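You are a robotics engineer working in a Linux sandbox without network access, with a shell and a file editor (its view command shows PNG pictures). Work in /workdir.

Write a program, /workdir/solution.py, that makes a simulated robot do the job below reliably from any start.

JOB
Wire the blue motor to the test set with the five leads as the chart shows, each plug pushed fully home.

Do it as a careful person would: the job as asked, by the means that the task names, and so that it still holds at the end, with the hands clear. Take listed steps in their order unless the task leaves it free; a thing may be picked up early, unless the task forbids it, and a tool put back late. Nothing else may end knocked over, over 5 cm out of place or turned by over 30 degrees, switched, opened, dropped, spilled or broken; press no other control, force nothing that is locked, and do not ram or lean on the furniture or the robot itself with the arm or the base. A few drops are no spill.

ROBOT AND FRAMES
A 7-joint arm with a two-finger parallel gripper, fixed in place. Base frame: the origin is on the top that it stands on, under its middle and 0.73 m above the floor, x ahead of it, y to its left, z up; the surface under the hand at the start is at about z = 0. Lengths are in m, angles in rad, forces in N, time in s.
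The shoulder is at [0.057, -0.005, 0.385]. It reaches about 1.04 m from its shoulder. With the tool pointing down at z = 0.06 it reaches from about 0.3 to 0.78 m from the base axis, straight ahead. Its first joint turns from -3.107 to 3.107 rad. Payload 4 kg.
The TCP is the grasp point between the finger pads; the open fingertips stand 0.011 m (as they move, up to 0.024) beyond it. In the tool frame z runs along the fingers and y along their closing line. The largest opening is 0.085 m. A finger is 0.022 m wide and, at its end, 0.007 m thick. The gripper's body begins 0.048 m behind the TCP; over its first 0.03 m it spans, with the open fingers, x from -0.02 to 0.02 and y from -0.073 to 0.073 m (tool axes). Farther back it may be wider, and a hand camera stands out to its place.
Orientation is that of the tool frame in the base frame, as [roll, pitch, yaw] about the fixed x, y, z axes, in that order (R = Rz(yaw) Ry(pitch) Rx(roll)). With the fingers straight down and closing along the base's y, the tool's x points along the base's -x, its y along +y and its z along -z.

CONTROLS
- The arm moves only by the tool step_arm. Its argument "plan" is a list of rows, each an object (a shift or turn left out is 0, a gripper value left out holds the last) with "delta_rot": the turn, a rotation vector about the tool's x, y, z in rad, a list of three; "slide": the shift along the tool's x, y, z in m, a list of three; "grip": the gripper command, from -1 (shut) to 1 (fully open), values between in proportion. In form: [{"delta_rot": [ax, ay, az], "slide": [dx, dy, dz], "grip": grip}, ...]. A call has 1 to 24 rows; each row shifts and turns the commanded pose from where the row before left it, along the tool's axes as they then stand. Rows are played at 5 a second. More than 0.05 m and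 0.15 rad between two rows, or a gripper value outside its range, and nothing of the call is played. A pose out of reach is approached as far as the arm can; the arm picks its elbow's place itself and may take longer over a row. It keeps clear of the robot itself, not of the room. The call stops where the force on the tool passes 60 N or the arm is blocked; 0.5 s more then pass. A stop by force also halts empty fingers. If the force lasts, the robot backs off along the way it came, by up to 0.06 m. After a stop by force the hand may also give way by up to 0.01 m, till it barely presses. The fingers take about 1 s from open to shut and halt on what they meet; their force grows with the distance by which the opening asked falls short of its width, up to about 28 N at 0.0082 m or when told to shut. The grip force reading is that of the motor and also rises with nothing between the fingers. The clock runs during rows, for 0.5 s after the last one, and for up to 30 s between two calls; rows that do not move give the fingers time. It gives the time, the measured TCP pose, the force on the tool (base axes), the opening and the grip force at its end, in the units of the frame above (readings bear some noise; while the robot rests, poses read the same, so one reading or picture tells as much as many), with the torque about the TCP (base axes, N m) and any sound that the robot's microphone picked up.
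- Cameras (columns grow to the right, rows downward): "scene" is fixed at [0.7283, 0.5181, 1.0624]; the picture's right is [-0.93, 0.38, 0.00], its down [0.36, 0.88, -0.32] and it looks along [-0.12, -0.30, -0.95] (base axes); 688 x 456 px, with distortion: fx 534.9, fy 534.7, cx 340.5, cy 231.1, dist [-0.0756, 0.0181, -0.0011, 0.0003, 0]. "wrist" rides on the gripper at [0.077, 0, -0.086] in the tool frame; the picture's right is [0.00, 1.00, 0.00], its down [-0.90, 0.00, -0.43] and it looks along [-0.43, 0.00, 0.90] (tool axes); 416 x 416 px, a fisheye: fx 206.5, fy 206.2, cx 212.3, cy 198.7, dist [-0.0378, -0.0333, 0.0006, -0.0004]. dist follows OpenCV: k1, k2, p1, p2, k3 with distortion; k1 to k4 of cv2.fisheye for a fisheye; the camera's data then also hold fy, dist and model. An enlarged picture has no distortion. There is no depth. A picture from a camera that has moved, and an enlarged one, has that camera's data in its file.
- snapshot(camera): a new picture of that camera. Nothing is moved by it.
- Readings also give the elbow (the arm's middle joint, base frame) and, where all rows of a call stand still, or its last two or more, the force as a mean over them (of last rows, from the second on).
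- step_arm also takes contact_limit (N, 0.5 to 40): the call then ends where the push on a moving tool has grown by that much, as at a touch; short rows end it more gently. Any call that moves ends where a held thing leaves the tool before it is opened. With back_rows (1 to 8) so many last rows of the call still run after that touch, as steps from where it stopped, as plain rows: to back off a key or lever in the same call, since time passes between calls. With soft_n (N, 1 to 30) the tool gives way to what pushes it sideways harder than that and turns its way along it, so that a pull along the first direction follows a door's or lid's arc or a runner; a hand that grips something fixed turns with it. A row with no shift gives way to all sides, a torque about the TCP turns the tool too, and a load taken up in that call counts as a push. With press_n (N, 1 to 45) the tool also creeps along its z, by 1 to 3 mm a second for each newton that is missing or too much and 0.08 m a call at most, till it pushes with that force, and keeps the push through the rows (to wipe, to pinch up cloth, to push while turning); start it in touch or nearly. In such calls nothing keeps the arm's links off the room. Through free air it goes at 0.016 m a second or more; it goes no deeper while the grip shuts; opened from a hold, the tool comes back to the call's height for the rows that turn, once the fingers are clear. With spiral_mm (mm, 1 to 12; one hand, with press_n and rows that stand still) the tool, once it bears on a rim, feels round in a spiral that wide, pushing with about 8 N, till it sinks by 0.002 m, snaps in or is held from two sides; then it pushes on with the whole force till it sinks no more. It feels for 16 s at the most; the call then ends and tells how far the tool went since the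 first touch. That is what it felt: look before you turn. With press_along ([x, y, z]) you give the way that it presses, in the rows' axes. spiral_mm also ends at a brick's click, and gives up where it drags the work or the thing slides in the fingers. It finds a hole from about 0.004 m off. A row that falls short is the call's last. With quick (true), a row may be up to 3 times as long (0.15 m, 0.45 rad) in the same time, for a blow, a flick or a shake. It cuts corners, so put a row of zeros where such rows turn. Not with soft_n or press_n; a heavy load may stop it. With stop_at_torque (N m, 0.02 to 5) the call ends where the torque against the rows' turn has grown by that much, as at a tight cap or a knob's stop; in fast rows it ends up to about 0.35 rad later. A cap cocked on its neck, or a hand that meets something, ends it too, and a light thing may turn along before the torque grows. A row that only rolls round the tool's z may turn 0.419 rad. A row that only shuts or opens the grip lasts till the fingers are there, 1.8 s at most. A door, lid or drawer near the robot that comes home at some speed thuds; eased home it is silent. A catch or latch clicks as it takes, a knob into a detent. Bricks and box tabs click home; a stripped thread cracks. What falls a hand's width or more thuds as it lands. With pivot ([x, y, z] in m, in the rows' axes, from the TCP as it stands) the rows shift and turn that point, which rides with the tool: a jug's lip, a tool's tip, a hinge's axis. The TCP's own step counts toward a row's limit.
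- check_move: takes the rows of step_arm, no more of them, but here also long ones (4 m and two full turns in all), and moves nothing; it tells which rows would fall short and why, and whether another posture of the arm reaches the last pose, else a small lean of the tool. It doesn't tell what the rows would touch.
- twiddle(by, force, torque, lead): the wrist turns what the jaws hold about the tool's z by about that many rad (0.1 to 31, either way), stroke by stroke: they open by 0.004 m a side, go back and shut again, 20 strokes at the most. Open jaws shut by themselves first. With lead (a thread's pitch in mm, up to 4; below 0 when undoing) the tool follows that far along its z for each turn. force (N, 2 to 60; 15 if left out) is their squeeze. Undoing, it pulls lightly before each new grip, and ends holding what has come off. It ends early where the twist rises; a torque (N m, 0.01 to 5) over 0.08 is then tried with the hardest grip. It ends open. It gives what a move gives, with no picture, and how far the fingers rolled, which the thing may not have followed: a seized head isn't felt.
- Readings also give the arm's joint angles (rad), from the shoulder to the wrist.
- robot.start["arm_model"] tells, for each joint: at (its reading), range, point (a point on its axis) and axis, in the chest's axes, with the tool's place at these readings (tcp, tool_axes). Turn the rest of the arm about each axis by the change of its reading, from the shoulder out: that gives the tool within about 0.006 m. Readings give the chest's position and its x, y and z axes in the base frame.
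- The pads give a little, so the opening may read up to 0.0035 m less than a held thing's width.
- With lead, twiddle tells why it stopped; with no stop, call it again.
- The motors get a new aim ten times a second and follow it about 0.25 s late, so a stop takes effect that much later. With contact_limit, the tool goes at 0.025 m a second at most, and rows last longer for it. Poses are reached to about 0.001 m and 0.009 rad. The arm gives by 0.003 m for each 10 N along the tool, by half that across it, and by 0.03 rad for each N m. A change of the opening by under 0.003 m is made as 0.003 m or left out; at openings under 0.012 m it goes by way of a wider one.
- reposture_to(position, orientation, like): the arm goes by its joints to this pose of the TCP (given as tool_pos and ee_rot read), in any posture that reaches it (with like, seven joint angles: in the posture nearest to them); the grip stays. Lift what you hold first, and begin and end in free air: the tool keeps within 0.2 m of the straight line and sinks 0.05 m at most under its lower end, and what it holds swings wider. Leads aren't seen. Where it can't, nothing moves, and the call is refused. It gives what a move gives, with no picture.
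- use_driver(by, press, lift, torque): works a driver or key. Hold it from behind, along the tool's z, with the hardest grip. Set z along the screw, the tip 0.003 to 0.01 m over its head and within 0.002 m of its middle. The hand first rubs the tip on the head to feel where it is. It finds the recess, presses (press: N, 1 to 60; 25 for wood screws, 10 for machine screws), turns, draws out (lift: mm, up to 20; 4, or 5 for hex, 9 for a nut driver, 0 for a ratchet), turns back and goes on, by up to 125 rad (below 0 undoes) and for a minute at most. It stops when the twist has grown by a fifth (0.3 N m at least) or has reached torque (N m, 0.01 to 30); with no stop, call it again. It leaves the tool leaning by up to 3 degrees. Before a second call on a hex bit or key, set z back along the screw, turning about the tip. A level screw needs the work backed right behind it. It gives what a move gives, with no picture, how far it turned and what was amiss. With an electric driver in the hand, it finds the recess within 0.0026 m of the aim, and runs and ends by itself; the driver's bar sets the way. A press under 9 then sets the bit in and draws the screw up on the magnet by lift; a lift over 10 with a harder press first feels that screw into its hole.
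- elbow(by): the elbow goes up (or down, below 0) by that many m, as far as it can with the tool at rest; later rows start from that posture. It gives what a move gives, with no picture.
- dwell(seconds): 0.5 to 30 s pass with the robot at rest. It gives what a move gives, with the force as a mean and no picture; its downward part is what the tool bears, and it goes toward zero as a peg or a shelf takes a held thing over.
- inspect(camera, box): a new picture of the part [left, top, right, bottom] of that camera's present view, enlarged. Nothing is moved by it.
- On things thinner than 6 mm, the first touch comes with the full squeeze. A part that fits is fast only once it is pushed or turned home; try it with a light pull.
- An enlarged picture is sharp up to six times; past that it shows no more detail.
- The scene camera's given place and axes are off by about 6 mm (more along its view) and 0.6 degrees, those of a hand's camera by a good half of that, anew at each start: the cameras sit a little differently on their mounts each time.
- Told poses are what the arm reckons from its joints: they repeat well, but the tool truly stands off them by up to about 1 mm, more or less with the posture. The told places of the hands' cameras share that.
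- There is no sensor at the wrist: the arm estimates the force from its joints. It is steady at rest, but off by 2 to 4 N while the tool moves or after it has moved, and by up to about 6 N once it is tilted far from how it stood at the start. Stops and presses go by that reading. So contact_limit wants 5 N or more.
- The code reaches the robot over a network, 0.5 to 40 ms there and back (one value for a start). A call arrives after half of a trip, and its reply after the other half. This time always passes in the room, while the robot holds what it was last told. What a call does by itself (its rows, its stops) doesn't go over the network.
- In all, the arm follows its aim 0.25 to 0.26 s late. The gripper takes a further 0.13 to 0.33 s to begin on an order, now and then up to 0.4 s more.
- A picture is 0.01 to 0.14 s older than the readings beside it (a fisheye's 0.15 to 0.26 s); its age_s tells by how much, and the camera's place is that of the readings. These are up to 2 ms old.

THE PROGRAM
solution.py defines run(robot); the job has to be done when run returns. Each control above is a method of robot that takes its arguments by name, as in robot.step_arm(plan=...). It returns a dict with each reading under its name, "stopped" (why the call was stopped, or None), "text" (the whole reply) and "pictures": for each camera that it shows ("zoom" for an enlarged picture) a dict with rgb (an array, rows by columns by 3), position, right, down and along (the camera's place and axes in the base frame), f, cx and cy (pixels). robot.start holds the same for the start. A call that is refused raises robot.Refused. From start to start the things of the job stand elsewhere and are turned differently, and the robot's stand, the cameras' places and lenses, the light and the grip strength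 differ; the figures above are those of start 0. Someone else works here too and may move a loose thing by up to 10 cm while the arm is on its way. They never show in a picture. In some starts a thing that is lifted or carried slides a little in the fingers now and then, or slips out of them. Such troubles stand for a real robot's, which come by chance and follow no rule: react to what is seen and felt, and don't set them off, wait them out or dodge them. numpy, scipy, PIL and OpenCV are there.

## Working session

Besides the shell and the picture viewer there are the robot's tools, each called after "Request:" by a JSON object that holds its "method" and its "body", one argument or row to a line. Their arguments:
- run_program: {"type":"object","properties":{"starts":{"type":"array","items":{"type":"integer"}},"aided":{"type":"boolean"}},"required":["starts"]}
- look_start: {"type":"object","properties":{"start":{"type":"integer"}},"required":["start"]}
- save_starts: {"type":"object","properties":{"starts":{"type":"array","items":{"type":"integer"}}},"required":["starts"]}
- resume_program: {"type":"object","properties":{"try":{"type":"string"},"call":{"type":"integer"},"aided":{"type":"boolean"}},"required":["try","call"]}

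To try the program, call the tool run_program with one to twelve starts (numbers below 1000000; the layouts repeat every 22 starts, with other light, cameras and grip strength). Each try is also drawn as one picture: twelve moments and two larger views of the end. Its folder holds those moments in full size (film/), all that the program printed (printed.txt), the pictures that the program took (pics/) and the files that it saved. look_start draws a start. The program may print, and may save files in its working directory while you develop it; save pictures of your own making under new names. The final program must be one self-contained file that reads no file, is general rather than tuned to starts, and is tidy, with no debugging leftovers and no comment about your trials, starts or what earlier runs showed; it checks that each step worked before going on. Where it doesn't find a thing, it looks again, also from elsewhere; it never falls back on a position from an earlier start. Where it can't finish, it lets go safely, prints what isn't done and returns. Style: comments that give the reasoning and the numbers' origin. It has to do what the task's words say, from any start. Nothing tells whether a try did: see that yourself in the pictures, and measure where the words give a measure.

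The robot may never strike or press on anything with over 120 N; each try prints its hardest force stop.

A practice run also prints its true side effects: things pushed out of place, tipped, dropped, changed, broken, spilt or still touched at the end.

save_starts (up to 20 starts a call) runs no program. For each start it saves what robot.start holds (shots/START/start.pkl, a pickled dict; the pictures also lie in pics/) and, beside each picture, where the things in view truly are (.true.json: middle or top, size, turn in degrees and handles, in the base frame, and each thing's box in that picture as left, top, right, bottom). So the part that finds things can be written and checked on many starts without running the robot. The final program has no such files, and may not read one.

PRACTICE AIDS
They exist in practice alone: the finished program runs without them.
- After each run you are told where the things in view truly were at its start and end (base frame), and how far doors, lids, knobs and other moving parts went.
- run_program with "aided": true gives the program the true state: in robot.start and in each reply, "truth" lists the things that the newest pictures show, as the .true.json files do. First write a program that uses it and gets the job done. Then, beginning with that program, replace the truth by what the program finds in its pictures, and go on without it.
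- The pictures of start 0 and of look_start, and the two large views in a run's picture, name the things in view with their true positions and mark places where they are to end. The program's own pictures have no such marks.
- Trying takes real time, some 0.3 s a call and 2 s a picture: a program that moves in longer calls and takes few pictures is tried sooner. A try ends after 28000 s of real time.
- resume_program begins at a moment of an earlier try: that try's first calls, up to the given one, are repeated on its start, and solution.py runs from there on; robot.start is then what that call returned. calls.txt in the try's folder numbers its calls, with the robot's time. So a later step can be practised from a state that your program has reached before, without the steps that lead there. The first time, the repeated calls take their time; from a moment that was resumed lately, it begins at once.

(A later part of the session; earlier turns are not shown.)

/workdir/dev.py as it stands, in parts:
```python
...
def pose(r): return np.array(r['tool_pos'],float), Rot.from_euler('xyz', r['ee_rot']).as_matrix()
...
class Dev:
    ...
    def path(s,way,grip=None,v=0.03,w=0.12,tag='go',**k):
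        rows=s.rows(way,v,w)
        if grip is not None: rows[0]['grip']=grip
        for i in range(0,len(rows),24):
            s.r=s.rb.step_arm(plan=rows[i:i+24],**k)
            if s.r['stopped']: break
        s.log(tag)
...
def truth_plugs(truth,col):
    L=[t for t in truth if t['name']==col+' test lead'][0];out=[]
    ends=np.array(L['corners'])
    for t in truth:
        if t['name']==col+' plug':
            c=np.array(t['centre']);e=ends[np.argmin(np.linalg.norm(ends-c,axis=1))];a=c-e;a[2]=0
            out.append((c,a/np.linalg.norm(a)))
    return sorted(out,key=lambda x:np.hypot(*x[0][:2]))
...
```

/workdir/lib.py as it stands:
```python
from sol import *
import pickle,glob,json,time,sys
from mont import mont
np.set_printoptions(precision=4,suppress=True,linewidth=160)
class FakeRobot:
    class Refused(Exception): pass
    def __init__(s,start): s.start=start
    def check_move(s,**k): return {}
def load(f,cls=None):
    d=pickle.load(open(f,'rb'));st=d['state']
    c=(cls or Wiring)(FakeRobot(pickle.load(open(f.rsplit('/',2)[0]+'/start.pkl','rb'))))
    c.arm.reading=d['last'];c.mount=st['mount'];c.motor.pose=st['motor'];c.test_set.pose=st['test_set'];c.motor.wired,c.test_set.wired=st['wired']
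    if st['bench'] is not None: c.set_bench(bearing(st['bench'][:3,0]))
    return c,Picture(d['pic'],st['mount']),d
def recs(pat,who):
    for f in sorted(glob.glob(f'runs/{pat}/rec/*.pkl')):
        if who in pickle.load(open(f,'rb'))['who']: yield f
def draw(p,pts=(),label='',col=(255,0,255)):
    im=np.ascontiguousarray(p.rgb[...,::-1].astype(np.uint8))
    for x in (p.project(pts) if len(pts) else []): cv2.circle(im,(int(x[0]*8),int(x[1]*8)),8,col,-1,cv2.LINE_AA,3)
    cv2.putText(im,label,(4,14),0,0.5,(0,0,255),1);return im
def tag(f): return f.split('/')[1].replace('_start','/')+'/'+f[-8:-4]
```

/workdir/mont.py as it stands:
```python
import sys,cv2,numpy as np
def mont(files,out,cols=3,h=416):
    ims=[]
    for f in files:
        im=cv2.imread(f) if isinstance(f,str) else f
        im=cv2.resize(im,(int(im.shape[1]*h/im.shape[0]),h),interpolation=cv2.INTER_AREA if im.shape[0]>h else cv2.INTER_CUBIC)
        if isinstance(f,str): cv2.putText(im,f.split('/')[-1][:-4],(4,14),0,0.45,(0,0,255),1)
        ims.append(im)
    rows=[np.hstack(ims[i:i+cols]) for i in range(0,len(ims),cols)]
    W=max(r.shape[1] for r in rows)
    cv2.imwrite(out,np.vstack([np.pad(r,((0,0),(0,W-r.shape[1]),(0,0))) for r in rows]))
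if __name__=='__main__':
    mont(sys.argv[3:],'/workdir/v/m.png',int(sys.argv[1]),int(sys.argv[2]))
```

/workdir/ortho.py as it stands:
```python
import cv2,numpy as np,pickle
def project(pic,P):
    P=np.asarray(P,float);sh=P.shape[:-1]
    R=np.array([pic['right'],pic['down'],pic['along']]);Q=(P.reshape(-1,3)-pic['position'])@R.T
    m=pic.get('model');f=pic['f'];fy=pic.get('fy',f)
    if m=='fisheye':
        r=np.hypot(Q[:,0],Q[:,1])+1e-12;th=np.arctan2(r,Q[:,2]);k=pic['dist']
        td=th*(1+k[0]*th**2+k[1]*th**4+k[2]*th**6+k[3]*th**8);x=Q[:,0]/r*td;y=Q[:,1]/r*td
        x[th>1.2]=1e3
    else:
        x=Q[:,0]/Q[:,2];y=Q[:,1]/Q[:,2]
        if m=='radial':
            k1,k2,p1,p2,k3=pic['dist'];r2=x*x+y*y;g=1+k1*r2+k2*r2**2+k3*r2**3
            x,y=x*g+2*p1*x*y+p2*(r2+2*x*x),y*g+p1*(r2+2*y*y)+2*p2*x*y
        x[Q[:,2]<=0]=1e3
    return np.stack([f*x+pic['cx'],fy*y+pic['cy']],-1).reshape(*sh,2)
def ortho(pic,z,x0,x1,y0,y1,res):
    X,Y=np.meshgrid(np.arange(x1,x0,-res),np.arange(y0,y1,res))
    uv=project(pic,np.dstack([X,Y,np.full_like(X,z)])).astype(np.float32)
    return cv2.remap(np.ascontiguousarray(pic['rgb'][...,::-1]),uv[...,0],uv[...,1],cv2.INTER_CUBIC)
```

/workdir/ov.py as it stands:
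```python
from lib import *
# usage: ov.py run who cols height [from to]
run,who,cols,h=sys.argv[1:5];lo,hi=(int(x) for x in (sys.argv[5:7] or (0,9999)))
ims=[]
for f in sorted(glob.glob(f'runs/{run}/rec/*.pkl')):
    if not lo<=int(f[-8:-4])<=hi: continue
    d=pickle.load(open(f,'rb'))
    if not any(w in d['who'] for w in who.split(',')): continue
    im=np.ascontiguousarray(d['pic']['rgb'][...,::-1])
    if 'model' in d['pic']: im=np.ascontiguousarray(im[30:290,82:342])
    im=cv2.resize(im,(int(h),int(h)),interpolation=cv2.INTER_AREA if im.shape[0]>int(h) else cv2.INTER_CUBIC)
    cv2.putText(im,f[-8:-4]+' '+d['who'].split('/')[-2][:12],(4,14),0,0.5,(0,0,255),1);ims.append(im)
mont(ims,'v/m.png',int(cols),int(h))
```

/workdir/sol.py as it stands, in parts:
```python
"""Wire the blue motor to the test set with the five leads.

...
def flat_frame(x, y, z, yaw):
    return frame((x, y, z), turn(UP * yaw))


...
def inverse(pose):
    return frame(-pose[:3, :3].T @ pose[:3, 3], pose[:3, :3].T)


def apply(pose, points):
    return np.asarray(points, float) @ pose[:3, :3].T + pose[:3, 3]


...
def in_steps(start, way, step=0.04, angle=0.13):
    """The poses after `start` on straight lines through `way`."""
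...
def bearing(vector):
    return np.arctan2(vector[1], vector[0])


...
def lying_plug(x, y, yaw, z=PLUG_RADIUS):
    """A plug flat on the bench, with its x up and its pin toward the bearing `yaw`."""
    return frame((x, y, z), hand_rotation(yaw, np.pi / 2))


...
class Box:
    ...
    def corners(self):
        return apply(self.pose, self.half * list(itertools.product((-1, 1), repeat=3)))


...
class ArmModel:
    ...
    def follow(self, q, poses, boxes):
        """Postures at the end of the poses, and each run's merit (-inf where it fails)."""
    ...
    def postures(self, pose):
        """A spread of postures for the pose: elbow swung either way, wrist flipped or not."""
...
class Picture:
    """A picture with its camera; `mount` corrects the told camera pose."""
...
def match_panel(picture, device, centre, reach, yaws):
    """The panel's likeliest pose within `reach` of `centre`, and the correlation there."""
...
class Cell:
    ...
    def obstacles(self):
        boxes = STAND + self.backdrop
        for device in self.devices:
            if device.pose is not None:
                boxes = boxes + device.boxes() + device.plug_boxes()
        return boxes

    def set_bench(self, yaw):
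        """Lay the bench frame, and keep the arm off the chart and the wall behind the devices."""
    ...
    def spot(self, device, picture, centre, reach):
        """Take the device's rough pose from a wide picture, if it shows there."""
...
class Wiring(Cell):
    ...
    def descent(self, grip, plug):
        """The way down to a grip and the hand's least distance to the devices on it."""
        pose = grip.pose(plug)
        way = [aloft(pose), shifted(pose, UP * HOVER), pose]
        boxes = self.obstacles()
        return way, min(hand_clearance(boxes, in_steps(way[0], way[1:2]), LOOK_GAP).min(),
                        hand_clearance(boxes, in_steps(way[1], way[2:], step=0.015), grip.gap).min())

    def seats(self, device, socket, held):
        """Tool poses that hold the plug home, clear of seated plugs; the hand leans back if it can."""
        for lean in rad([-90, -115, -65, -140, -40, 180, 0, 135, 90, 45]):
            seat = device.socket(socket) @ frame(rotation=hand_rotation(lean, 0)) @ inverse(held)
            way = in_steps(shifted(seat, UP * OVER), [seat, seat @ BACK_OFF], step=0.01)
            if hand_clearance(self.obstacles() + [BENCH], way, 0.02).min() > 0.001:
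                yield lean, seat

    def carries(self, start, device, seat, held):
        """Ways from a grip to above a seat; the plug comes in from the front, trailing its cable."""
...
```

```bash
cd /workdir && cat > t.py <<'EOF'
from lib import *
for f in sorted(glob.glob('runs/014_start0/rec/*.pkl')):
    n=int(f[-8:-4])
    if not 70<=n<=320: continue
    d=pickle.load(open(f,'rb'))
    if not d['truth']: continue
    print(n,d['who'][-30:],[(t['name'][:3],np.round(t['centre'],3).tolist()) for t in d['truth'] if t['name'].endswith('plug') and t['centre'][2]>0.05])
EOF
python3 t.py; cat runs/014_start0/printed.txt | head -30; python3 -c "
import json;d=json.load(open('shots/0/pics/000_scene.true.json'))
for t in (d if isinstance(d,list) else d.get('things',d))[:5]: print(t)"
```

```text
74 e/remeasure/read_rings/enlarge [('yel', [0.409, 0.073, 0.222])]
75 work/wire/held_pose/enlarge [('yel', [0.409, 0.073, 0.222])]
85 work/wire/enlarge [('yel', [0.408, 0.075, 0.149])]
91 re/find_plug/overlook/snapshot [('yel', [0.408, 0.075, 0.149])]
92 /find_plug/look_closer/enlarge [('yel', [0.408, 0.075, 0.149])]
98 de/pick_up/look_closer/enlarge [('yel', [0.408, 0.075, 0.149])]
114 re/find_plug/overlook/snapshot [('yel', [0.408, 0.075, 0.149])]
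115 /find_plug/look_closer/enlarge [('yel', [0.408, 0.075, 0.149])]
121 re/pick_up/look_closer/enlarge [('yel', [0.408, 0.075, 0.149])]
132 e/remeasure/read_rings/enlarge [('bla', [0.371, 0.086, 0.223]), ('yel', [0.408, 0.075, 0.149])]
133 work/wire/held_pose/enlarge [('bla', [0.371, 0.086, 0.223]), ('yel', [0.408, 0.075, 0.149])]
140 work/wire/enlarge [('bla', [0.371, 0.085, 0.149]), ('yel', [0.409, 0.074, 0.149])]
146 re/find_plug/overlook/snapshot [('bla', [0.371, 0.085, 0.149]), ('yel', [0.389, 0.085, 0.145])]
147 /find_plug/look_closer/enlarge [('bla', [0.371, 0.085, 0.149]), ('yel', [0.389, 0.085, 0.145])]
153 re/pick_up/look_closer/enlarge [('bla', [0.371, 0.085, 0.149]), ('yel', [0.389, 0.085, 0.145])]
161 e/remeasure/read_rings/enlarge [('red', [0.416, 0.033, 0.227]), ('bla', [0.371, 0.085, 0.149]), ('yel', [0.39, 0.086, 0.145])]
162 work/wire/held_pose/enlarge [('red', [0.416, 0.033, 0.227]), ('bla', [0.371, 0.085, 0.149]), ('yel', [0.39, 0.086, 0.145])]
172 work/wire/enlarge [('red', [0.416, 0.034, 0.149]), ('bla', [0.371, 0.085, 0.149]), ('yel', [0.39, 0.086, 0.145])]
178 re/find_plug/overlook/snapshot [('red', [0.416, 0.034, 0.149]), ('bla', [0.371, 0.085, 0.149]), ('yel', [0.39, 0.086, 0.145])]
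183 /find_plug/look_closer/enlarge [('red', [0.416, 0.034, 0.149]), ('bla', [0.371, 0.085, 0.149]), ('yel', [0.39, 0.086, 0.145])]
189 re/pick_up/look_closer/enlarge [('red', [0.416, 0.034, 0.149]), ('bla', [0.371, 0.085, 0.149]), ('yel', [0.39, 0.086, 0.145])]
199 e/remeasure/read_rings/enlarge [('red', [0.416, 0.034, 0.149]), ('bla', [0.371, 0.085, 0.149]), ('yel', [0.39, 0.086, 0.145]), ('blu', [0.378, 0.045, 0.225])]
200 work/wire/held_pose/enlarge [('red', [0.416, 0.034, 0.149]), ('bla', [0.371, 0.085, 0.149]), ('yel', [0.39, 0.086, 0.145]), ('blu', [0.378, 0.045, 0.225])]
208 work/wire/enlarge [('red', [0.416, 0.034, 0.149]), ('bla', [0.371, 0.085, 0.149]), ('yel', [0.39, 0.086, 0.145]), ('blu', [0.38, 0.045, 0.149])]
214 re/find_plug/overlook/snapshot [('red', [0.416, 0.034, 0.149]), ('bla', [0.371, 0.085, 0.149]), ('yel', [0.39, 0.086, 0.145]), ('blu', [0.38, 0.045, 0.149])]
215 /find_plug/look_closer/enlarge [('red', [0.416, 0.034, 0.149]), ('bla', [0.371, 0.085, 0.149]), ('yel', [0.39, 0.086, 0.145]), ('blu', [0.38, 0.045, 0.149])]
221 de/pick_up/look_closer/enlarge [('red', [0.416, 0.034, 0.149]), ('bla', [0.371, 0.085, 0.149]), ('yel', [0.39, 0.086, 0.145]), ('blu', [0.38, 0.045, 0.149])]
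235 re/find_plug/overlook/snapshot [('red', [0.416, 0.034, 0.149]), ('bla', [0.371, 0.085, 0.149]), ('yel', [0.39, 0.086, 0.145]), ('blu', [0.38, 0.045, 0.149])]
236 /find_plug/look_closer/enlarge [('red', [0.416, 0.034, 0.149]), ('bla', [0.371, 0.085, 0.149]), ('yel', [0.39, 0.086, 0.145]), ('blu', [0.38, 0.045, 0.149])]
242 de/pick_up/look_closer/enlarge [('red', [0.416, 0.034, 0.149]), ('bla', [0.371, 0.085, 0.149]), ('yel', [0.39, 0.086, 0.145]), ('blu', [0.38, 0.045, 0.149])]
256 re/find_plug/overlook/snapshot [('red', [0.416, 0.034, 0.149]), ('bla', [0.371, 0.085, 0.149]), ('yel', [0.39, 0.086, 0.145]), ('blu', [0.38, 0.045, 0.149])]
257 /find_plug/look_closer/enlarge [('red', [0.416, 0.034, 0.149]), ('bla', [0.371, 0.085, 0.149]), ('yel', [0.39, 0.086, 0.145]), ('blu', [0.38, 0.045, 0.149])]
263 re/pick_up/look_closer/enlarge [('red', [0.416, 0.034, 0.149]), ('bla', [0.371, 0.085, 0.149]), ('yel', [0.39, 0.086, 0.145]), ('blu', [0.38, 0.045, 0.149])]
274 e/remeasure/read_rings/enlarge [('red', [0.416, 0.034, 0.149]), ('bla', [0.371, 0.085, 0.149]), ('yel', [0.39, 0.086, 0.145]), ('blu', [0.38, 0.045, 0.149]), ('gre', [0.342, 0.056, 0.224])]
275 work/wire/held_pose/enlarge [('red', [0.416, 0.034, 0.149]), ('bla', [0.371, 0.085, 0.149]), ('yel', [0.39, 0.086, 0.145]), ('blu', [0.38, 0.045, 0.149]), ('gre', [0.342, 0.056, 0.224])]
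290 re/find_plug/overlook/snapshot [('red', [0.416, 0.034, 0.149]), ('bla', [0.371, 0.085, 0.149]), ('yel', [0.391, 0.086, 0.145]), ('blu', [0.379, 0.045, 0.149])]
291 /find_plug/look_closer/enlarge [('red', [0.416, 0.034, 0.149]), ('bla', [0.371, 0.085, 0.149]), ('yel', [0.391, 0.086, 0.145]), ('blu', [0.379, 0.045, 0.149])]
297 re/pick_up/look_closer/enlarge [('red', [0.416, 0.034, 0.149]), ('bla', [0.371, 0.085, 0.149]), ('yel', [0.391, 0.086, 0.145]), ('blu', [0.379, 0.045, 0.149])]
305 e/remeasure/read_rings/enlarge [('red', [0.416, 0.034, 0.149]), ('bla', [0.371, 0.085, 0.149]), ('yel', [0.391, 0.086, 0.145]), ('blu', [0.379, 0.045, 0.149]), ('gre', [0.341, 0.056, 0.226])]
306 work/wire/held_pose/enlarge [('red', [0.416, 0.034, 0.149]), ('bla', [0.371, 0.085, 0.149]), ('yel', [0.391, 0.086, 0.145]), ('blu', [0.379, 0.045, 0.149]), ('gre', [0.341, 0.056, 0.226])]
313 work/wire/enlarge [('red', [0.416, 0.034, 0.149]), ('bla', [0.371, 0.085, 0.149]), ('yel', [0.391, 0.086, 0.145]), ('blu', [0.379, 0.045, 0.149]), ('gre', [0.343, 0.056, 0.149])]
319 re/find_plug/overlook/snapshot [('red', [0.416, 0.034, 0.149]), ('bla', [0.371, 0.085, 0.149]), ('yel', [0.391, 0.086, 0.145]), ('blu', [0.379, 0.045, 0.149]), ('gre', [0.343, 0.056, 0.149])]
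320 /find_plug/look_closer/enlarge [('red', [0.416, 0.034, 0.149]), ('bla', [0.371, 0.085, 0.149]), ('yel', [0.391, 0.086, 0.145]), ('blu', [0.379, 0.045, 0.149]), ('gre', [0.343, 0.056, 0.149])]
{'name': 'red test lead', 'centre': [0.563, 0.268, 0.002], 'corners': [[0.282, 0.256, 0.006], [0.844, 0.278, 0.006], [0.844, 0.278, 0.006], [0.282, 0.256, 0.006]], 'top_z': 0.006, 'box': [240, 207, 488, 319]}
{'name': 'red plug', 'centre': [0.873, 0.281, 0.006], 'size': [0.013, 0.013, 0.055], 'yaw': 30.0, 'tilt': 90, 'foot_top_z': [0.0, 0.013], 'box': [214, 317, 241, 332]}
{'name': 'red plug', 'centre': [0.254, 0.255, 0.006], 'size': [0.013, 0.013, 0.055], 'yaw': 52.0, 'tilt': 90, 'foot_top_z': [0.0, 0.013], 'box': [487, 197, 510, 209]}
{'name': 'black test lead', 'centre': [0.631, 0.202, 0.003], 'corners': [[0.911, 0.191, 0.006], [0.911, 0.191, 0.006], [0.354, 0.226, 0.006], [0.354, 0.226, 0.006]], 'top_z': 0.006, 'box': [196, 207, 451, 292]}
{'name': 'black plug', 'centre': [0.939, 0.188, 0.006], 'size': [0.013, 0.013, 0.055], 'yaw': 84.0, 'tilt': 90, 'foot_top_z': [0.0, 0.013], 'box': [169, 289, 196, 300]}
```

View /workdir/runs/014_start0/film.png

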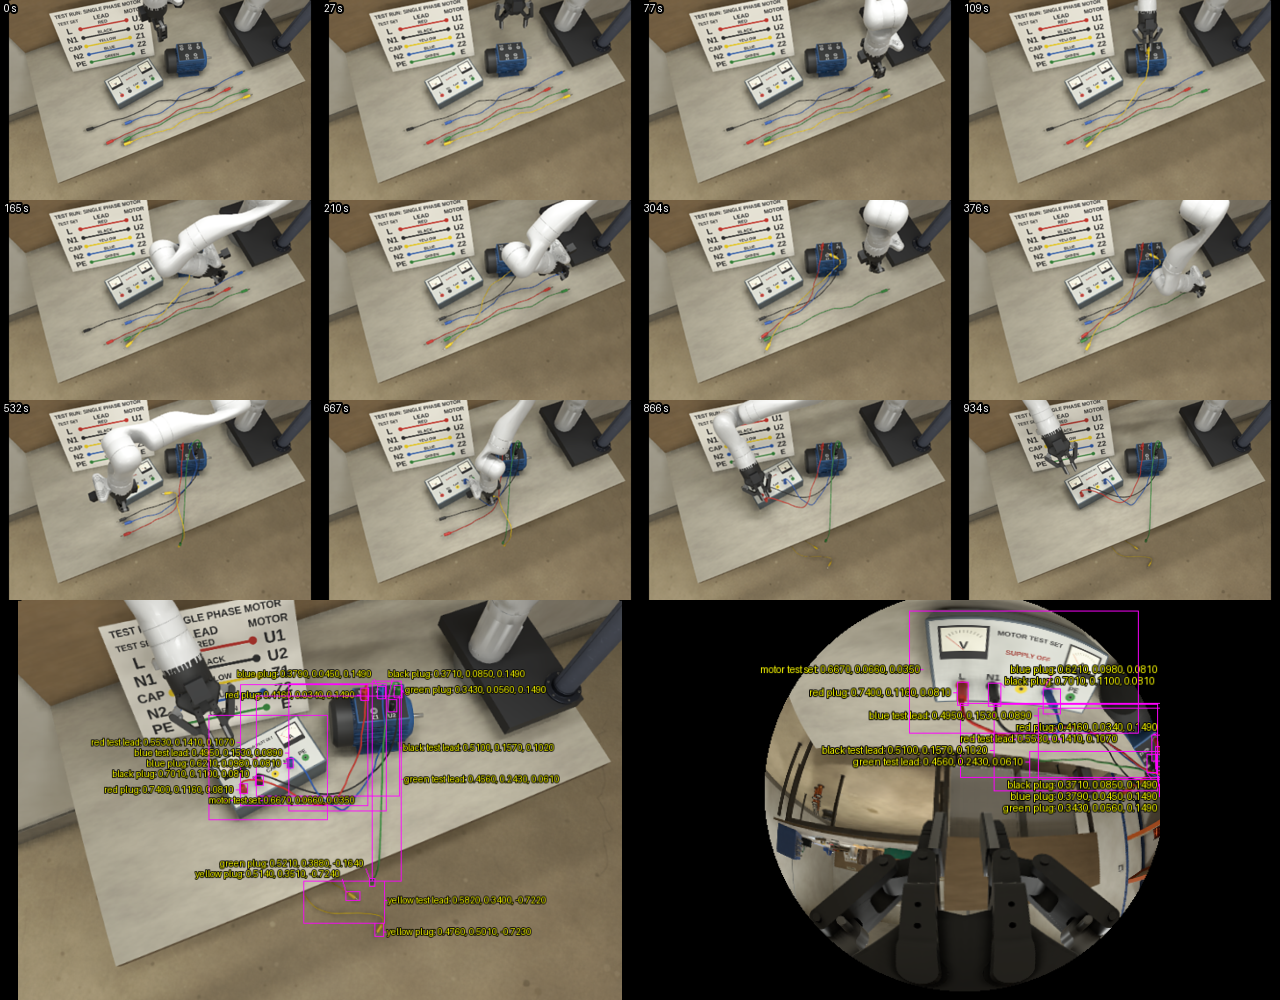

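```bash
cd /workdir && cat > lay.py <<'EOF'
from lib import *
from dev import truth_plugs
def truth(n):
    a=json.load(open(f'shots/{n}/pics/000_scene.true.json'));b=json.load(open(f'shots/{n}/pics/000_wrist.true.json'))
    a=a if isinstance(a,list) else a['things'];b=b if isinstance(b,list) else b['things']
    for t in b:
        if not any(t['name']==s['name'] and np.allclose(t['centre'],s['centre'],atol=.002) for s in a): a.append(t)
    return a
if __name__=='__main__':
  for n in range(22):
    T=truth(n);g=lambda s:[t for t in T if s in t['name']]
    m=g('blue motor');s=g('test set')
    if not m or not s: print(n,[t['name'] for t in T]);continue
    m,s=m[0],s[0]
    ya=np.mean([bearing(np.subtract(*sorted([L['corners'][0],L['corners'][2]],key=lambda c:-c[0]))) for L in g('test lead')])
    B=inverse(flat_frame(*s['centre'][:2],0,ya));f=lambda p:np.round(apply(B,p)[:2]*100).astype(int).tolist()
    r=f'{n:2d} yaw{np.degrees(ya):4.0f} base{f([0,0,0])} mot{f(m["centre"])}{(m["yaw"]-np.degrees(ya)+45)%90-45:4.0f} set{(s["yaw"]-np.degrees(ya)+45)%90-45:4.0f} '
    for c in('black','blue','red','green','yellow'):
        r+=c[:3]+str(sorted(f(t['centre']) for t in g(c+' plug'))).replace(' ','')+' '
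    print(r)
EOF
python3 lay.py; python3 ov.py 014_start0 held_pose,wire/enlarge,overlook 4 330 130 150
```

```text
0 ['red test lead', 'red plug', 'red plug', 'black test lead', 'black plug', 'black plug', 'yellow test lead', 'yellow plug', 'yellow plug', 'blue test lead', 'blue plug', 'blue plug', 'green test lead', 'green plug', 'green plug', 'blue motor']
1 ['red test lead', 'red plug', 'red plug', 'black test lead', 'black plug', 'black plug', 'yellow test lead', 'yellow plug', 'yellow plug', 'blue test lead', 'blue plug', 'blue plug', 'green test lead', 'green plug', 'green plug', 'blue motor']
2 ['red test lead', 'red plug', 'red plug', 'black test lead', 'black plug', 'black plug', 'yellow test lead', 'yellow plug', 'yellow plug', 'blue test lead', 'blue plug', 'blue plug', 'green test lead', 'green plug', 'green plug', 'blue motor']
3 ['red test lead', 'red plug', 'red plug', 'black test lead', 'black plug', 'black plug', 'yellow test lead', 'yellow plug', 'yellow plug', 'blue test lead', 'blue plug', 'blue plug', 'green test lead', 'green plug', 'green plug', 'blue motor']
4 ['red test lead', 'red plug', 'red plug', 'black test lead', 'black plug', 'black plug', 'yellow test lead', 'yellow plug', 'yellow plug', 'blue test lead', 'blue plug', 'blue plug', 'green test lead', 'green plug', 'green plug', 'blue motor']
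5 ['red test lead', 'red plug', 'red plug', 'black test lead', 'black plug', 'black plug', 'yellow test lead', 'yellow plug', 'yellow plug', 'blue test lead', 'blue plug', 'blue plug', 'green test lead', 'green plug', 'green plug', 'blue motor']
6 ['red test lead', 'red plug', 'red plug', 'black test lead', 'black plug', 'black plug', 'yellow test lead', 'yellow plug', 'yellow plug', 'blue test lead', 'blue plug', 'blue plug', 'green test lead', 'green plug', 'green plug', 'wiring chart']
7 ['red test lead', 'red plug', 'red plug', 'black test lead', 'black plug', 'black plug', 'yellow test lead', 'yellow plug', 'yellow plug', 'blue test lead', 'blue plug', 'blue plug', 'green test lead', 'green plug', 'green plug', 'blue motor']
8 ['red test lead', 'red plug', 'red plug', 'black test lead', 'black plug', 'black plug', 'yellow test lead', 'yellow plug', 'yellow plug', 'blue test lead', 'blue plug', 'blue plug', 'green test lead', 'green plug', 'green plug', 'wiring chart']
9 ['red test lead', 'red plug', 'red plug', 'black test lead', 'black plug', 'black plug', 'yellow test lead', 'yellow plug', 'yellow plug', 'blue test lead', 'blue plug', 'blue plug', 'green test lead', 'green plug', 'green plug', 'blue motor']
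10 ['red test lead', 'red plug', 'red plug', 'black test lead', 'black plug', 'black plug', 'yellow test lead', 'yellow plug', 'yellow plug', 'blue test lead', 'blue plug', 'blue plug', 'green test lead', 'green plug', 'green plug', 'blue motor']
11 ['red test lead', 'red plug', 'red plug', 'black test lead', 'black plug', 'black plug', 'yellow test lead', 'yellow plug', 'yellow plug', 'blue test lead', 'blue plug', 'blue plug', 'green test lead', 'green plug', 'green plug', 'wiring chart']
12 ['red test lead', 'red plug', 'red plug', 'black test lead', 'black plug', 'black plug', 'yellow test lead', 'yellow plug', 'yellow plug', 'blue test lead', 'blue plug', 'blue plug', 'green test lead', 'green plug', 'green plug', 'blue motor']
13 ['red test lead', 'red plug', 'red plug', 'black test lead', 'black plug', 'black plug', 'yellow test lead', 'yellow plug', 'yellow plug', 'blue test lead', 'blue plug', 'blue plug', 'green test lead', 'green plug', 'green plug', 'blue motor']
14 ['red test lead', 'red plug', 'red plug', 'black test lead', 'black plug', 'black plug', 'yellow test lead', 'yellow plug', 'yellow plug', 'blue test lead', 'blue plug', 'blue plug', 'green test lead', 'green plug', 'green plug', 'motor test set']
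15 ['red test lead', 'red plug', 'red plug', 'black test lead', 'black plug', 'black plug', 'yellow test lead', 'yellow plug', 'yellow plug', 'blue test lead', 'blue plug', 'blue plug', 'green test lead', 'green plug', 'green plug', 'blue motor']
16 ['red test lead', 'red plug', 'red plug', 'black test lead', 'black plug', 'black plug', 'yellow test lead', 'yellow plug', 'yellow plug', 'blue test lead', 'blue plug', 'blue plug', 'green test lead', 'green plug', 'green plug', 'blue motor']
17 ['red test lead', 'red plug', 'red plug', 'black test lead', 'black plug', 'black plug', 'yellow test lead', 'yellow plug', 'yellow plug', 'blue test lead', 'blue plug', 'blue plug', 'green test lead', 'green plug', 'green plug', 'blue motor']
18 ['red test lead', 'red plug', 'red plug', 'black test lead', 'black plug', 'black plug', 'yellow test lead', 'yellow plug', 'yellow plug', 'blue test lead', 'blue plug', 'blue plug', 'green test lead', 'green plug', 'green plug', 'blue motor']
19 ['red test lead', 'red plug', 'red plug', 'black test lead', 'black plug', 'black plug', 'yellow test lead', 'yellow plug', 'yellow plug', 'blue test lead', 'blue plug', 'blue plug', 'green test lead', 'green plug', 'green plug', 'blue motor']
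20 ['red test lead', 'red plug', 'red plug', 'black test lead', 'black plug', 'black plug', 'yellow test lead', 'yellow plug', 'yellow plug', 'blue test lead', 'blue plug', 'blue plug', 'green test lead', 'green plug', 'green plug', 'wiring chart']
21 ['red test lead', 'red plug', 'red plug', 'black test lead', 'black plug', 'black plug', 'yellow test lead', 'yellow plug', 'yellow plug', 'blue test lead', 'blue plug', 'blue plug', 'green test lead', 'green plug', 'green plug', 'blue motor']
```

View /workdir/v/m.png

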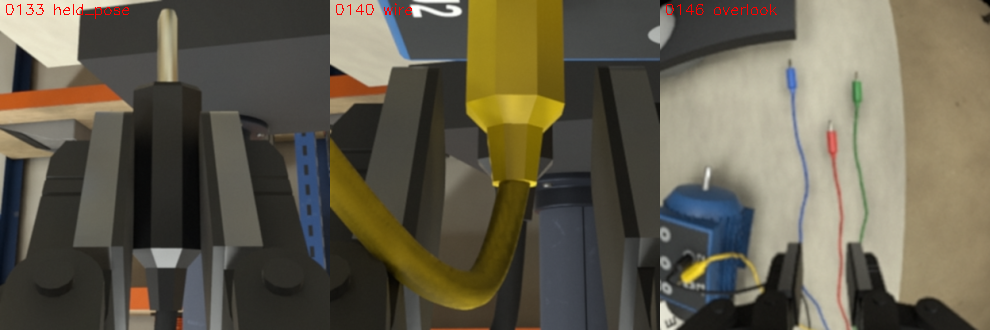

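```bash
cd /workdir && cat > lay.py <<'EOF'
from lib import *
from dev import truth_plugs
import os
def truth(n):
    a=json.load(open(f'shots/{n}/pics/000_scene.true.json'));b=json.load(open(f'shots/{n}/pics/000_wrist.true.json'))
    a=a if isinstance(a,list) else a['things'];b=b if isinstance(b,list) else b['things']
    for t in b:
        if not any(t['name']==s['name'] and np.allclose(t['centre'],s['centre'],atol=.002) for s in a): a.append(t)
    return a
def layout(n,cls=None):
    st=pickle.load(open(f'shots/{n}/start.pkl','rb'));c=(cls or Wiring)(FakeRobot(st))
    f=f'v/lay{n}.pkl'
    if not os.path.exists(f):
        for dev in c.devices:
            ok=c.spot(dev,Picture(st['pictures']['wrist'],np.eye(4)),np.array([.45,.1,.1]),.35)
            if not ok: print(n,dev.name,'not found in wrist')
        pickle.dump([d.pose for d in c.devices],open(f,'wb'))
    c.motor.pose,c.test_set.pose=pickle.load(open(f,'rb'))
    return c,truth(n)
if __name__=='__main__':
  for n in range(22):
    c,T=layout(n);g=lambda s:[t for t in T if s in t['name']]
    if c.motor.pose is None or c.test_set.pose is None: continue
    ya=np.mean([bearing(np.subtract(*sorted([L['corners'][0],L['corners'][2]],key=lambda c:-c[0]))) for L in g('test lead')])
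    B=inverse(flat_frame(*c.test_set.pose[:2,3],0,ya));f=lambda p:np.round(apply(B,p)[:2]*100).astype(int).tolist()
    r=f'{n:2d} y{np.degrees(ya):4.0f} base{f([0,0,0])} mot{f(c.motor.pose[:3,3])}{np.degrees(bearing(c.motor.pose[:3,0])-ya):4.0f} set{np.degrees(bearing(c.test_set.pose[:3,0])-ya):4.0f} '
    for col in('black','blue','red','green','yellow'):
        r+=col[:3]+str(sorted(f(t['centre']) for t in g(col+' plug')))[1:-1].replace(' ','')+' '
    print(r.replace(', ',','))
EOF
python3 lay.py; python3 -c "
import pickle;s=pickle.load(open('/workdir/shots/0/start.pkl','rb'));print(s['arm_model'])"
```

```text
 0 y   0 base[-67,-6] mot[-28,0] -17 set   7 bla[-34,16],[27,13] blu[-51,14],[10,16] red[-41,19],[21,22] gre[-49,23],[13,24] yel[-49,26],[13,25] 
 1 y -44 base[-60,-23] mot[-26,1]  20 set  -2 bla[-40,12],[22,10] blu[-52,16],[10,14] red[-36,18],[26,20] gre[-50,20],[12,21] yel[-42,24],[19,24] 
2 motor not found in wrist
2 test set not found in wrist
 3 y   0 base[-67,-22] mot[-28,-2]  -2 set  -9 bla[-35,13],[26,5] blu[-48,14],[13,13] red[-37,9],[24,16] gre[-52,21],[10,22] yel[-46,25],[16,25] 
 4 y  -1 base[-64,-17] mot[-26,-3]  17 set  -5 bla[-36,12],[24,20] blu[-46,17],[15,15] red[-37,18],[23,9] gre[-47,23],[15,23] yel[-47,26],[15,26] 
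5 motor not found in wrist
6 test set not found in wrist
7 test set not found in wrist
 8 y   2 base[-66,-2] mot[-28,4]   2 set  11 bla[-43,14],[19,11] blu[-47,11],[14,16] red[-44,24],[18,21] gre[-55,21],[7,25] yel[-36,30],[26,26] 
9 test set not found in wrist
10 y   3 base[-67,-12] mot[-28,6]   1 set   6 bla[-48,5],[13,11] blu[-41,21],[21,20] red[-33,24],[27,13] gre[-51,16],[11,22] yel[-46,30],[16,27] 
11 y   1 base[-67,-9] mot[-29,1] -16 set  -2 bla[-42,15],[20,16] blu[-51,16],[10,18] red[-48,11],[14,11] gre[-49,26],[13,24] yel[-49,29],[12,27] 
12 test set not found in wrist
13 test set not found in wrist
14 motor not found in wrist
15 test set not found in wrist
16 test set not found in wrist
17 y   5 base[-63,-10] mot[-29,3]   1 set   2 bla[-33,18],[29,21] blu[-54,17],[6,11] red[-34,13],[27,18] gre[-47,12],[14,14] yel[-45,31],[17,26] 
18 y   2 base[-65,-16] mot[-27,-1]  -9 set   4 bla[-38,10],[24,11] blu[-40,15],[22,18] red[-40,18],[21,14] gre[-51,19],[10,21] yel[-45,26],[17,25] 
19 y   3 base[-65,-19] mot[-26,1]  -8 set  -6 bla[-38,13],[23,12] blu[-54,7],[7,13] red[-36,19],[25,15] gre[-47,22],[14,25] yel[-39,27],[22,22] 
20 y  -0 base[-60,-23] mot[-27,-1]  -7 set   6 bla[-44,11],[18,12] blu[-53,12],[9,15] red[-38,18],[24,16] gre[-50,23],[12,23] yel[-39,25],[23,20] 
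21 y   3 base[-65,-12] mot[-26,-2] -16 set  -1 bla[-38,11],[23,7] blu[-47,5],[14,13] red[-39,19],[22,17] gre[-47,20],[15,18] yel[-47,26],[15,24] 
{'at': [-0.5517, 0.76184, -1.24669, 1.40202, 0.7189, 1.47341, 2.47418], 'range': [[-3.05433, 3.05433], [-2.19911, 2.19911], [-3.05433, 3.05433], [0.03491, 2.53073], [-3.05433, 3.05433], [-2.04204, 2.04204], [-3.05433, 3.05433]], 'point': [[0.06, 0.0, -0.1283], [0.0572, -0.0046, 0.0], [0.1775, -0.0861, 0.1523], [0.2985, -0.1582, 0.3086], [0.4589, -0.0258, 0.293], [0.5416, 0.0396, 0.2829], [0.5419, 0.0397, 0.1155]], 'axis': [[0.0, 0.0, 1.0], [0.5241, 0.8516, 0.0], [-0.5879, 0.3618, -0.7235], [-0.4173, 0.6306, 0.6544], [-0.782, -0.616, 0.0951], [-0.619, 0.7854, -0.0016], [-0.0027, 0.0, 1.0]], 'slides': [False, False, False, False, False, False, False], 'tcp': [0.5423, 0.0398, -0.0266], 'tool_axes': [[-1.0, 0.0, -0.0027], [0.0, 1.0, 0.0], [0.0027, 0.0, -1.0]]}
```

```bash
cd /workdir && rm -f v/lay*.pkl && python3 - <<'EOF'
import re
s=open('lay.py').read()
s=s.replace("""            if not ok: print(n,dev.name,'not found in wrist')
""","""            if not ok:
                p=st['pictures']['scene'];K=np.array([[p['f'],0,p['cx']],[0,p['fy'],p['cy']],[0,0,1]])
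                q=dict(p,rgb=cv2.undistort(p['rgb'],K,np.array(p['dist'])))
                sc,pose=match_panel(Picture(q,np.eye(4)),dev,np.array([.5,.1,.1]),.4,rad(np.arange(-70,40,3)))
                print(n,dev.name,'scene',round(sc,2),np.round(pose[:3,3],3),[np.round(t['centre'],3) for t in truth(n) if t['name'] in ('blue motor','motor test set')])
                dev.pose=pose
""")
open('lay.py','w').write(s)
EOF
python3 lay.py
```

```text
 0 y   0 base[-67,-6] mot[-28,0] -17 set   7 bla[-34,16],[27,13] blu[-51,14],[10,16] red[-41,19],[21,22] gre[-49,23],[13,24] yel[-49,26],[13,25] 
 1 y -44 base[-60,-23] mot[-26,1]  20 set  -2 bla[-40,12],[22,10] blu[-52,16],[10,14] red[-36,18],[26,20] gre[-50,20],[12,21] yel[-42,24],[19,24] 
2 motor scene 0.65 [0.331 0.16  0.138] [array([0.333, 0.167, 0.069])]
2 test set scene 0.86 [0.601 0.157 0.07 ] [array([0.333, 0.167, 0.069])]
 2 y   2 base[-61,-14] mot[-27,1] -12 set  -9 bla[-39,15],[21,21] blu[-48,17],[13,17] red[-41,20],[20,15] gre[-49,22],[13,22] yel[-46,28],[16,28] 
 3 y   0 base[-67,-22] mot[-28,-2]  -2 set  -9 bla[-35,13],[26,5] blu[-48,14],[13,13] red[-37,9],[24,16] gre[-52,21],[10,22] yel[-46,25],[16,25] 
 4 y  -1 base[-64,-17] mot[-26,-3]  17 set  -5 bla[-36,12],[24,20] blu[-46,17],[15,15] red[-37,18],[23,9] gre[-47,23],[15,23] yel[-47,26],[15,26] 
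5 motor scene 0.55 [ 0.302 -0.048  0.138] [array([ 0.344, -0.05 ,  0.069])]
 5 y -47 base[-55,-22] mot[-31,-4]  10 set  -4 bla[-50,9],[11,14] blu[-36,15],[24,9] red[-43,20],[19,19] gre[-52,18],[9,26] yel[-38,27],[23,23] 
6 test set scene 0.81 [0.628 0.084 0.07 ] []
 6 y  -0 base[-63,-9] mot[-26,0]  -6 set  -7 bla[-31,11],[31,20] blu[-47,16],[14,14] red[-37,18],[24,15] gre[-51,21],[11,21] yel[-38,25],[24,22] 
7 test set scene 0.81 [0.551 0.207 0.07 ] [array([0.266, 0.255, 0.069])]
 7 y   1 base[-55,-20] mot[-29,6]  -3 set   4 bla[-49,6],[12,12] blu[-54,15],[8,15] red[-40,20],[21,22] gre[-51,22],[11,24] yel[-34,26],[23,16] 
 8 y   2 base[-66,-2] mot[-28,4]   2 set  11 bla[-43,14],[19,11] blu[-47,11],[14,16] red[-44,24],[18,21] gre[-55,21],[7,25] yel[-36,30],[26,26] 
9 test set scene 0.85 [0.646 0.126 0.07 ] [array([0.38 , 0.135, 0.069])]
 9 y  -0 base[-65,-13] mot[-26,0]  15 set   2 bla[-43,11],[19,10] blu[-52,15],[10,15] red[-41,17],[21,16] gre[-52,20],[10,20] yel[-40,25],[22,26] 
10 y   3 base[-67,-12] mot[-28,6]   1 set   6 bla[-48,5],[13,11] blu[-41,21],[21,20] red[-33,24],[27,13] gre[-51,16],[11,22] yel[-46,30],[16,27] 
11 y   1 base[-67,-9] mot[-29,1] -16 set  -2 bla[-42,15],[20,16] blu[-51,16],[10,18] red[-48,11],[14,11] gre[-49,26],[13,24] yel[-49,29],[12,27] 
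12 test set scene 0.84 [0.64  0.159 0.07 ] [array([0.369, 0.185, 0.069])]
12 y   3 base[-65,-13] mot[-27,4] -16 set   5 bla[-36,15],[25,16] blu[-48,13],[14,16] red[-39,22],[23,21] gre[-48,24],[14,25] yel[-44,30],[18,27] 
13 test set scene 0.82 [0.608 0.113 0.07 ] [array([0.326, 0.154, 0.069])]
13 y  -1 base[-61,-12] mot[-29,4]   2 set  -0 bla[-36,13],[24,1] blu[-48,15],[12,15] red[-45,19],[17,20] gre[-47,10],[13,23] yel[-33,25],[29,24] 
14 motor scene 0.7 [0.33  0.133 0.138] [array([0.591, 0.13 , 0.035])]
14 y   0 base[-59,-12] mot[-26,1]  -1 set -14 bla[-39,13],[23,11] blu[-52,17],[10,15] red[-37,18],[25,20] gre[-49,20],[13,22] yel[-42,25],[20,26] 
15 test set scene 0.57 [0.679 0.118 0.07 ] [array([0.384, 0.135, 0.069])]
15 y   1 base[-68,-10] mot[-29,3]   0 set   1 bla[-47,0],[14,11] blu[-54,18],[8,14] red[-38,21],[24,17] gre[-49,24],[12,22] yel[-48,28],[14,27] 
16 test set scene 0.76 [0.617 0.098 0.07 ] [array([0.333, 0.128, 0.069])]
16 y  -0 base[-62,-10] mot[-29,3]  -9 set  17 bla[-46,14],[16,15] blu[-54,17],[8,17] red[-38,21],[23,17] gre[-49,23],[11,29] yel[-42,27],[20,24] 
17 y   5 base[-63,-10] mot[-29,3]   1 set   2 bla[-33,18],[29,21] blu[-54,17],[6,11] red[-34,13],[27,18] gre[-47,12],[14,14] yel[-45,31],[17,26] 
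18 y   2 base[-65,-16] mot[-27,-1]  -9 set   4 bla[-38,10],[24,11] blu[-40,15],[22,18] red[-40,18],[21,14] gre[-51,19],[10,21] yel[-45,26],[17,25] 
19 y   3 base[-65,-19] mot[-26,1]  -8 set  -6 bla[-38,13],[23,12] blu[-54,7],[7,13] red[-36,19],[25,15] gre[-47,22],[14,25] yel[-39,27],[22,22] 
20 y  -0 base[-60,-23] mot[-27,-1]  -7 set   6 bla[-44,11],[18,12] blu[-53,12],[9,15] red[-38,18],[24,16] gre[-50,23],[12,23] yel[-39,25],[23,20] 
21 y   3 base[-65,-12] mot[-26,-2] -16 set  -1 bla[-38,11],[23,7] blu[-47,5],[14,13] red[-39,19],[22,17] gre[-47,20],[15,18] yel[-47,26],[15,24] 
```

```bash
cd /workdir && cat > plan_test.py <<'EOF'
from lay import *
def setup(n,cls=None):
    c,T=layout(n,cls)
    across=c.test_set.pose[:3,3]-c.motor.pose[:3,3]
    c.set_bench(bearing(across/np.linalg.norm(across)+c.motor.pose[:3,0]+c.test_set.pose[:3,0]))
    P={}
    for col in CHART:
        for dev,(m,a) in zip(c.devices,sorted(truth_plugs(T,col),key=lambda x:apply(inverse(c.bench),x[0])[0])):
            p=m+a*0.0115;P[col,dev.name]=lying_plug(p[0],p[1],bearing(a))
    return c,P
if __name__=='__main__':
  for n in range(int(sys.argv[1]),22,2):
    c,P=setup(n);r=f'{n:2d} wall{apply(inverse(c.bench),c.backdrop[1].corners())[:,1].max():.2f} ';t=time.time()
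    for dev in c.devices:
      for col,socks in CHART.items():
        sock=socks[dev is c.motor];plug=P[col,dev.name];g=FINE_GRIPS[0]
        down,cl=c.descent(g,plug)
        if cl<0.005: r+=f'{col[:3]}:--- ';dev.wired[sock]=col;continue
        held=inverse(down[-1])@plug;B=c.obstacles()+[BENCH];res={}
        q0=c.arm.model.postures(down[0]);q1,m1=c.arm.model.follow(q0,in_steps(down[0],down[1:]),B)
        for lean,seat in c.seats(dev,sock,held):
            if round(np.degrees(lean)) not in(-90,-115,-65): continue
            best=-np.inf
            for carry in itertools.islice(c.carries(down[-1],dev,seat,held),2):
                q2,m2=c.arm.model.follow(q1[m1>0],in_steps(down[-1],carry+[seat,seat@BACK_OFF]),B)
                if len(m2): best=max(best,np.minimum(m2,m1[m1>0]).max())
            res[round(np.degrees(lean))]=best
        f=lambda v:'.' if v is None else 'x' if v<0 else str(min(9,int(v*10)))
        r+=f'{col[:3]}:{f(m1.max() if len(m1) else -1)}/'+''.join(f(res.get(l)) for l in(-115,-90,-65))+' ';dev.wired[sock]=col
      r+='| '
    print(r,flush=True)
EOF
(python3 plan_test.py 0 > v/a.txt &  python3 plan_test.py 1 > v/b.txt; wait); sort -n v/a.txt v/b.txt
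```

```text
 0 wall-0.37 yel:8/x68 bla:8/x2. red:8/x33 blu:4/x4. gre:8/x2. | yel:8/75x bla:3/.3x red:8/.xx blu:7/75. gre:8/75. | 
 1 wall-0.37 yel:8/x88 bla:--- red:6/566 blu:8/27. gre:8/.6. | yel:8/757 bla:--- red:8/.5x blu:5/55. gre:8/.5. | 
 2 wall-0.37 yel:8/xx4 bla:6/xx. red:8/... blu:4/x.. gre:8/x.. | yel:8/757 bla:8/.57 red:5/.55 blu:4/44. gre:8/55. | 
 3 wall-0.37 yel:8/..6 bla:5/... red:--- blu:7/... gre:8/x.. | yel:4/444 bla:--- red:6/.5x blu:5/55. gre:8/.5. | 
 4 wall-0.37 yel:8/.68 bla:x/... red:8/..7 blu:8/... gre:8/... | yel:8/757 bla:8/.55 red:--- blu:7/65. gre:8/45. | 
 5 wall-0.37 yel:8/x.8 bla:5/x.. red:8/... blu:8/... gre:8/x.. | yel:8/757 bla:--- red:8/.57 blu:--- gre:8/65. | 
 6 wall-0.37 yel:8/x58 bla:--- red:8/... blu:5/x.. gre:8/x.. | yel:8/757 bla:7/.57 red:6/.5x blu:4/44. gre:8/.5. | 
 7 wall-0.37 yel:7/xx4 bla:--- red:4/xx4 blu:x/xx. gre:6/xx. | yel:7/757 bla:--- red:8/.57 blu:5/55. gre:8/75. | 
 8 wall-0.37 yel:8/388 bla:--- red:6/566 blu:--- gre:--- | yel:8/75x bla:--- red:8/.xx blu:5/55. gre:8/75. | 
 9 wall-0.37 yel:8/488 bla:--- red:8/688 blu:8/37. gre:8/x6. | yel:8/757 bla:--- red:6/.5x blu:5/55. gre:8/.5. | 
10 wall-0.37 yel:8/x68 bla:--- red:6/266 blu:4/x4. gre:2/x2. | yel:8/75x bla:--- red:3/.3x blu:8/75. gre:8/75. | 
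11 wall-0.37 yel:8/x47 bla:--- red:--- blu:4/x3. gre:8/xx. | yel:8/756 bla:6/.5x red:--- blu:8/75. gre:8/65. | 
12 wall-0.37 yel:8/xx7 bla:--- red:8/x27 blu:--- gre:8/xx. | yel:8/756 bla:7/.5x red:8/.5x blu:5/55. gre:8/75. | 
13 wall-0.37 yel:8/x28 bla:--- red:5/x55 blu:4/x3. gre:--- | yel:7/757 bla:--- red:8/.5x blu:5/55. gre:8/75. | 
14 wall-0.37 yel:8/..8 bla:--- red:8/... blu:--- gre:8/... | yel:8/757 bla:--- red:8/.57 blu:4/44. gre:8/.5. | 
15 wall-0.37 yel:8/x88 bla:--- red:8/x88 blu:6/x6. gre:8/x5. | yel:8/75x bla:--- red:7/.5x blu:7/75. gre:8/75. | 
16 wall-0.37 yel:8/x28 bla:--- red:8/x48 blu:--- gre:8/xx. | yel:8/755 bla:--- red:5/.5x blu:8/75. gre:8/75. | 
17 wall-0.37 yel:8/x68 bla:6/x2. red:--- blu:--- gre:--- | yel:8/757 bla:8/.52 red:7/.5x blu:--- gre:--- | 
18 wall-0.37 yel:8/x28 bla:--- red:8/x45 blu:7/x2. gre:8/xx. | yel:8/756 bla:x/.xx red:3/.3x blu:8/75. gre:8/65. | 
19 wall-0.37 yel:8/x44 bla:--- red:8/x.5 blu:--- gre:8/x.. | yel:x/xxx bla:3/.3x red:5/.5x blu:--- gre:8/.5. | 
20 wall-0.38 yel:8/xx7 bla:--- red:8/xx7 blu:5/xx. gre:8/xx. | yel:6/656 bla:--- red:6/.5x blu:--- gre:8/.5. | 
21 wall-0.37 yel:8/x45 bla:--- red:8/x.. blu:--- gre:8/xx. | yel:8/757 bla:--- red:8/.5x blu:--- gre:8/55. | 
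```

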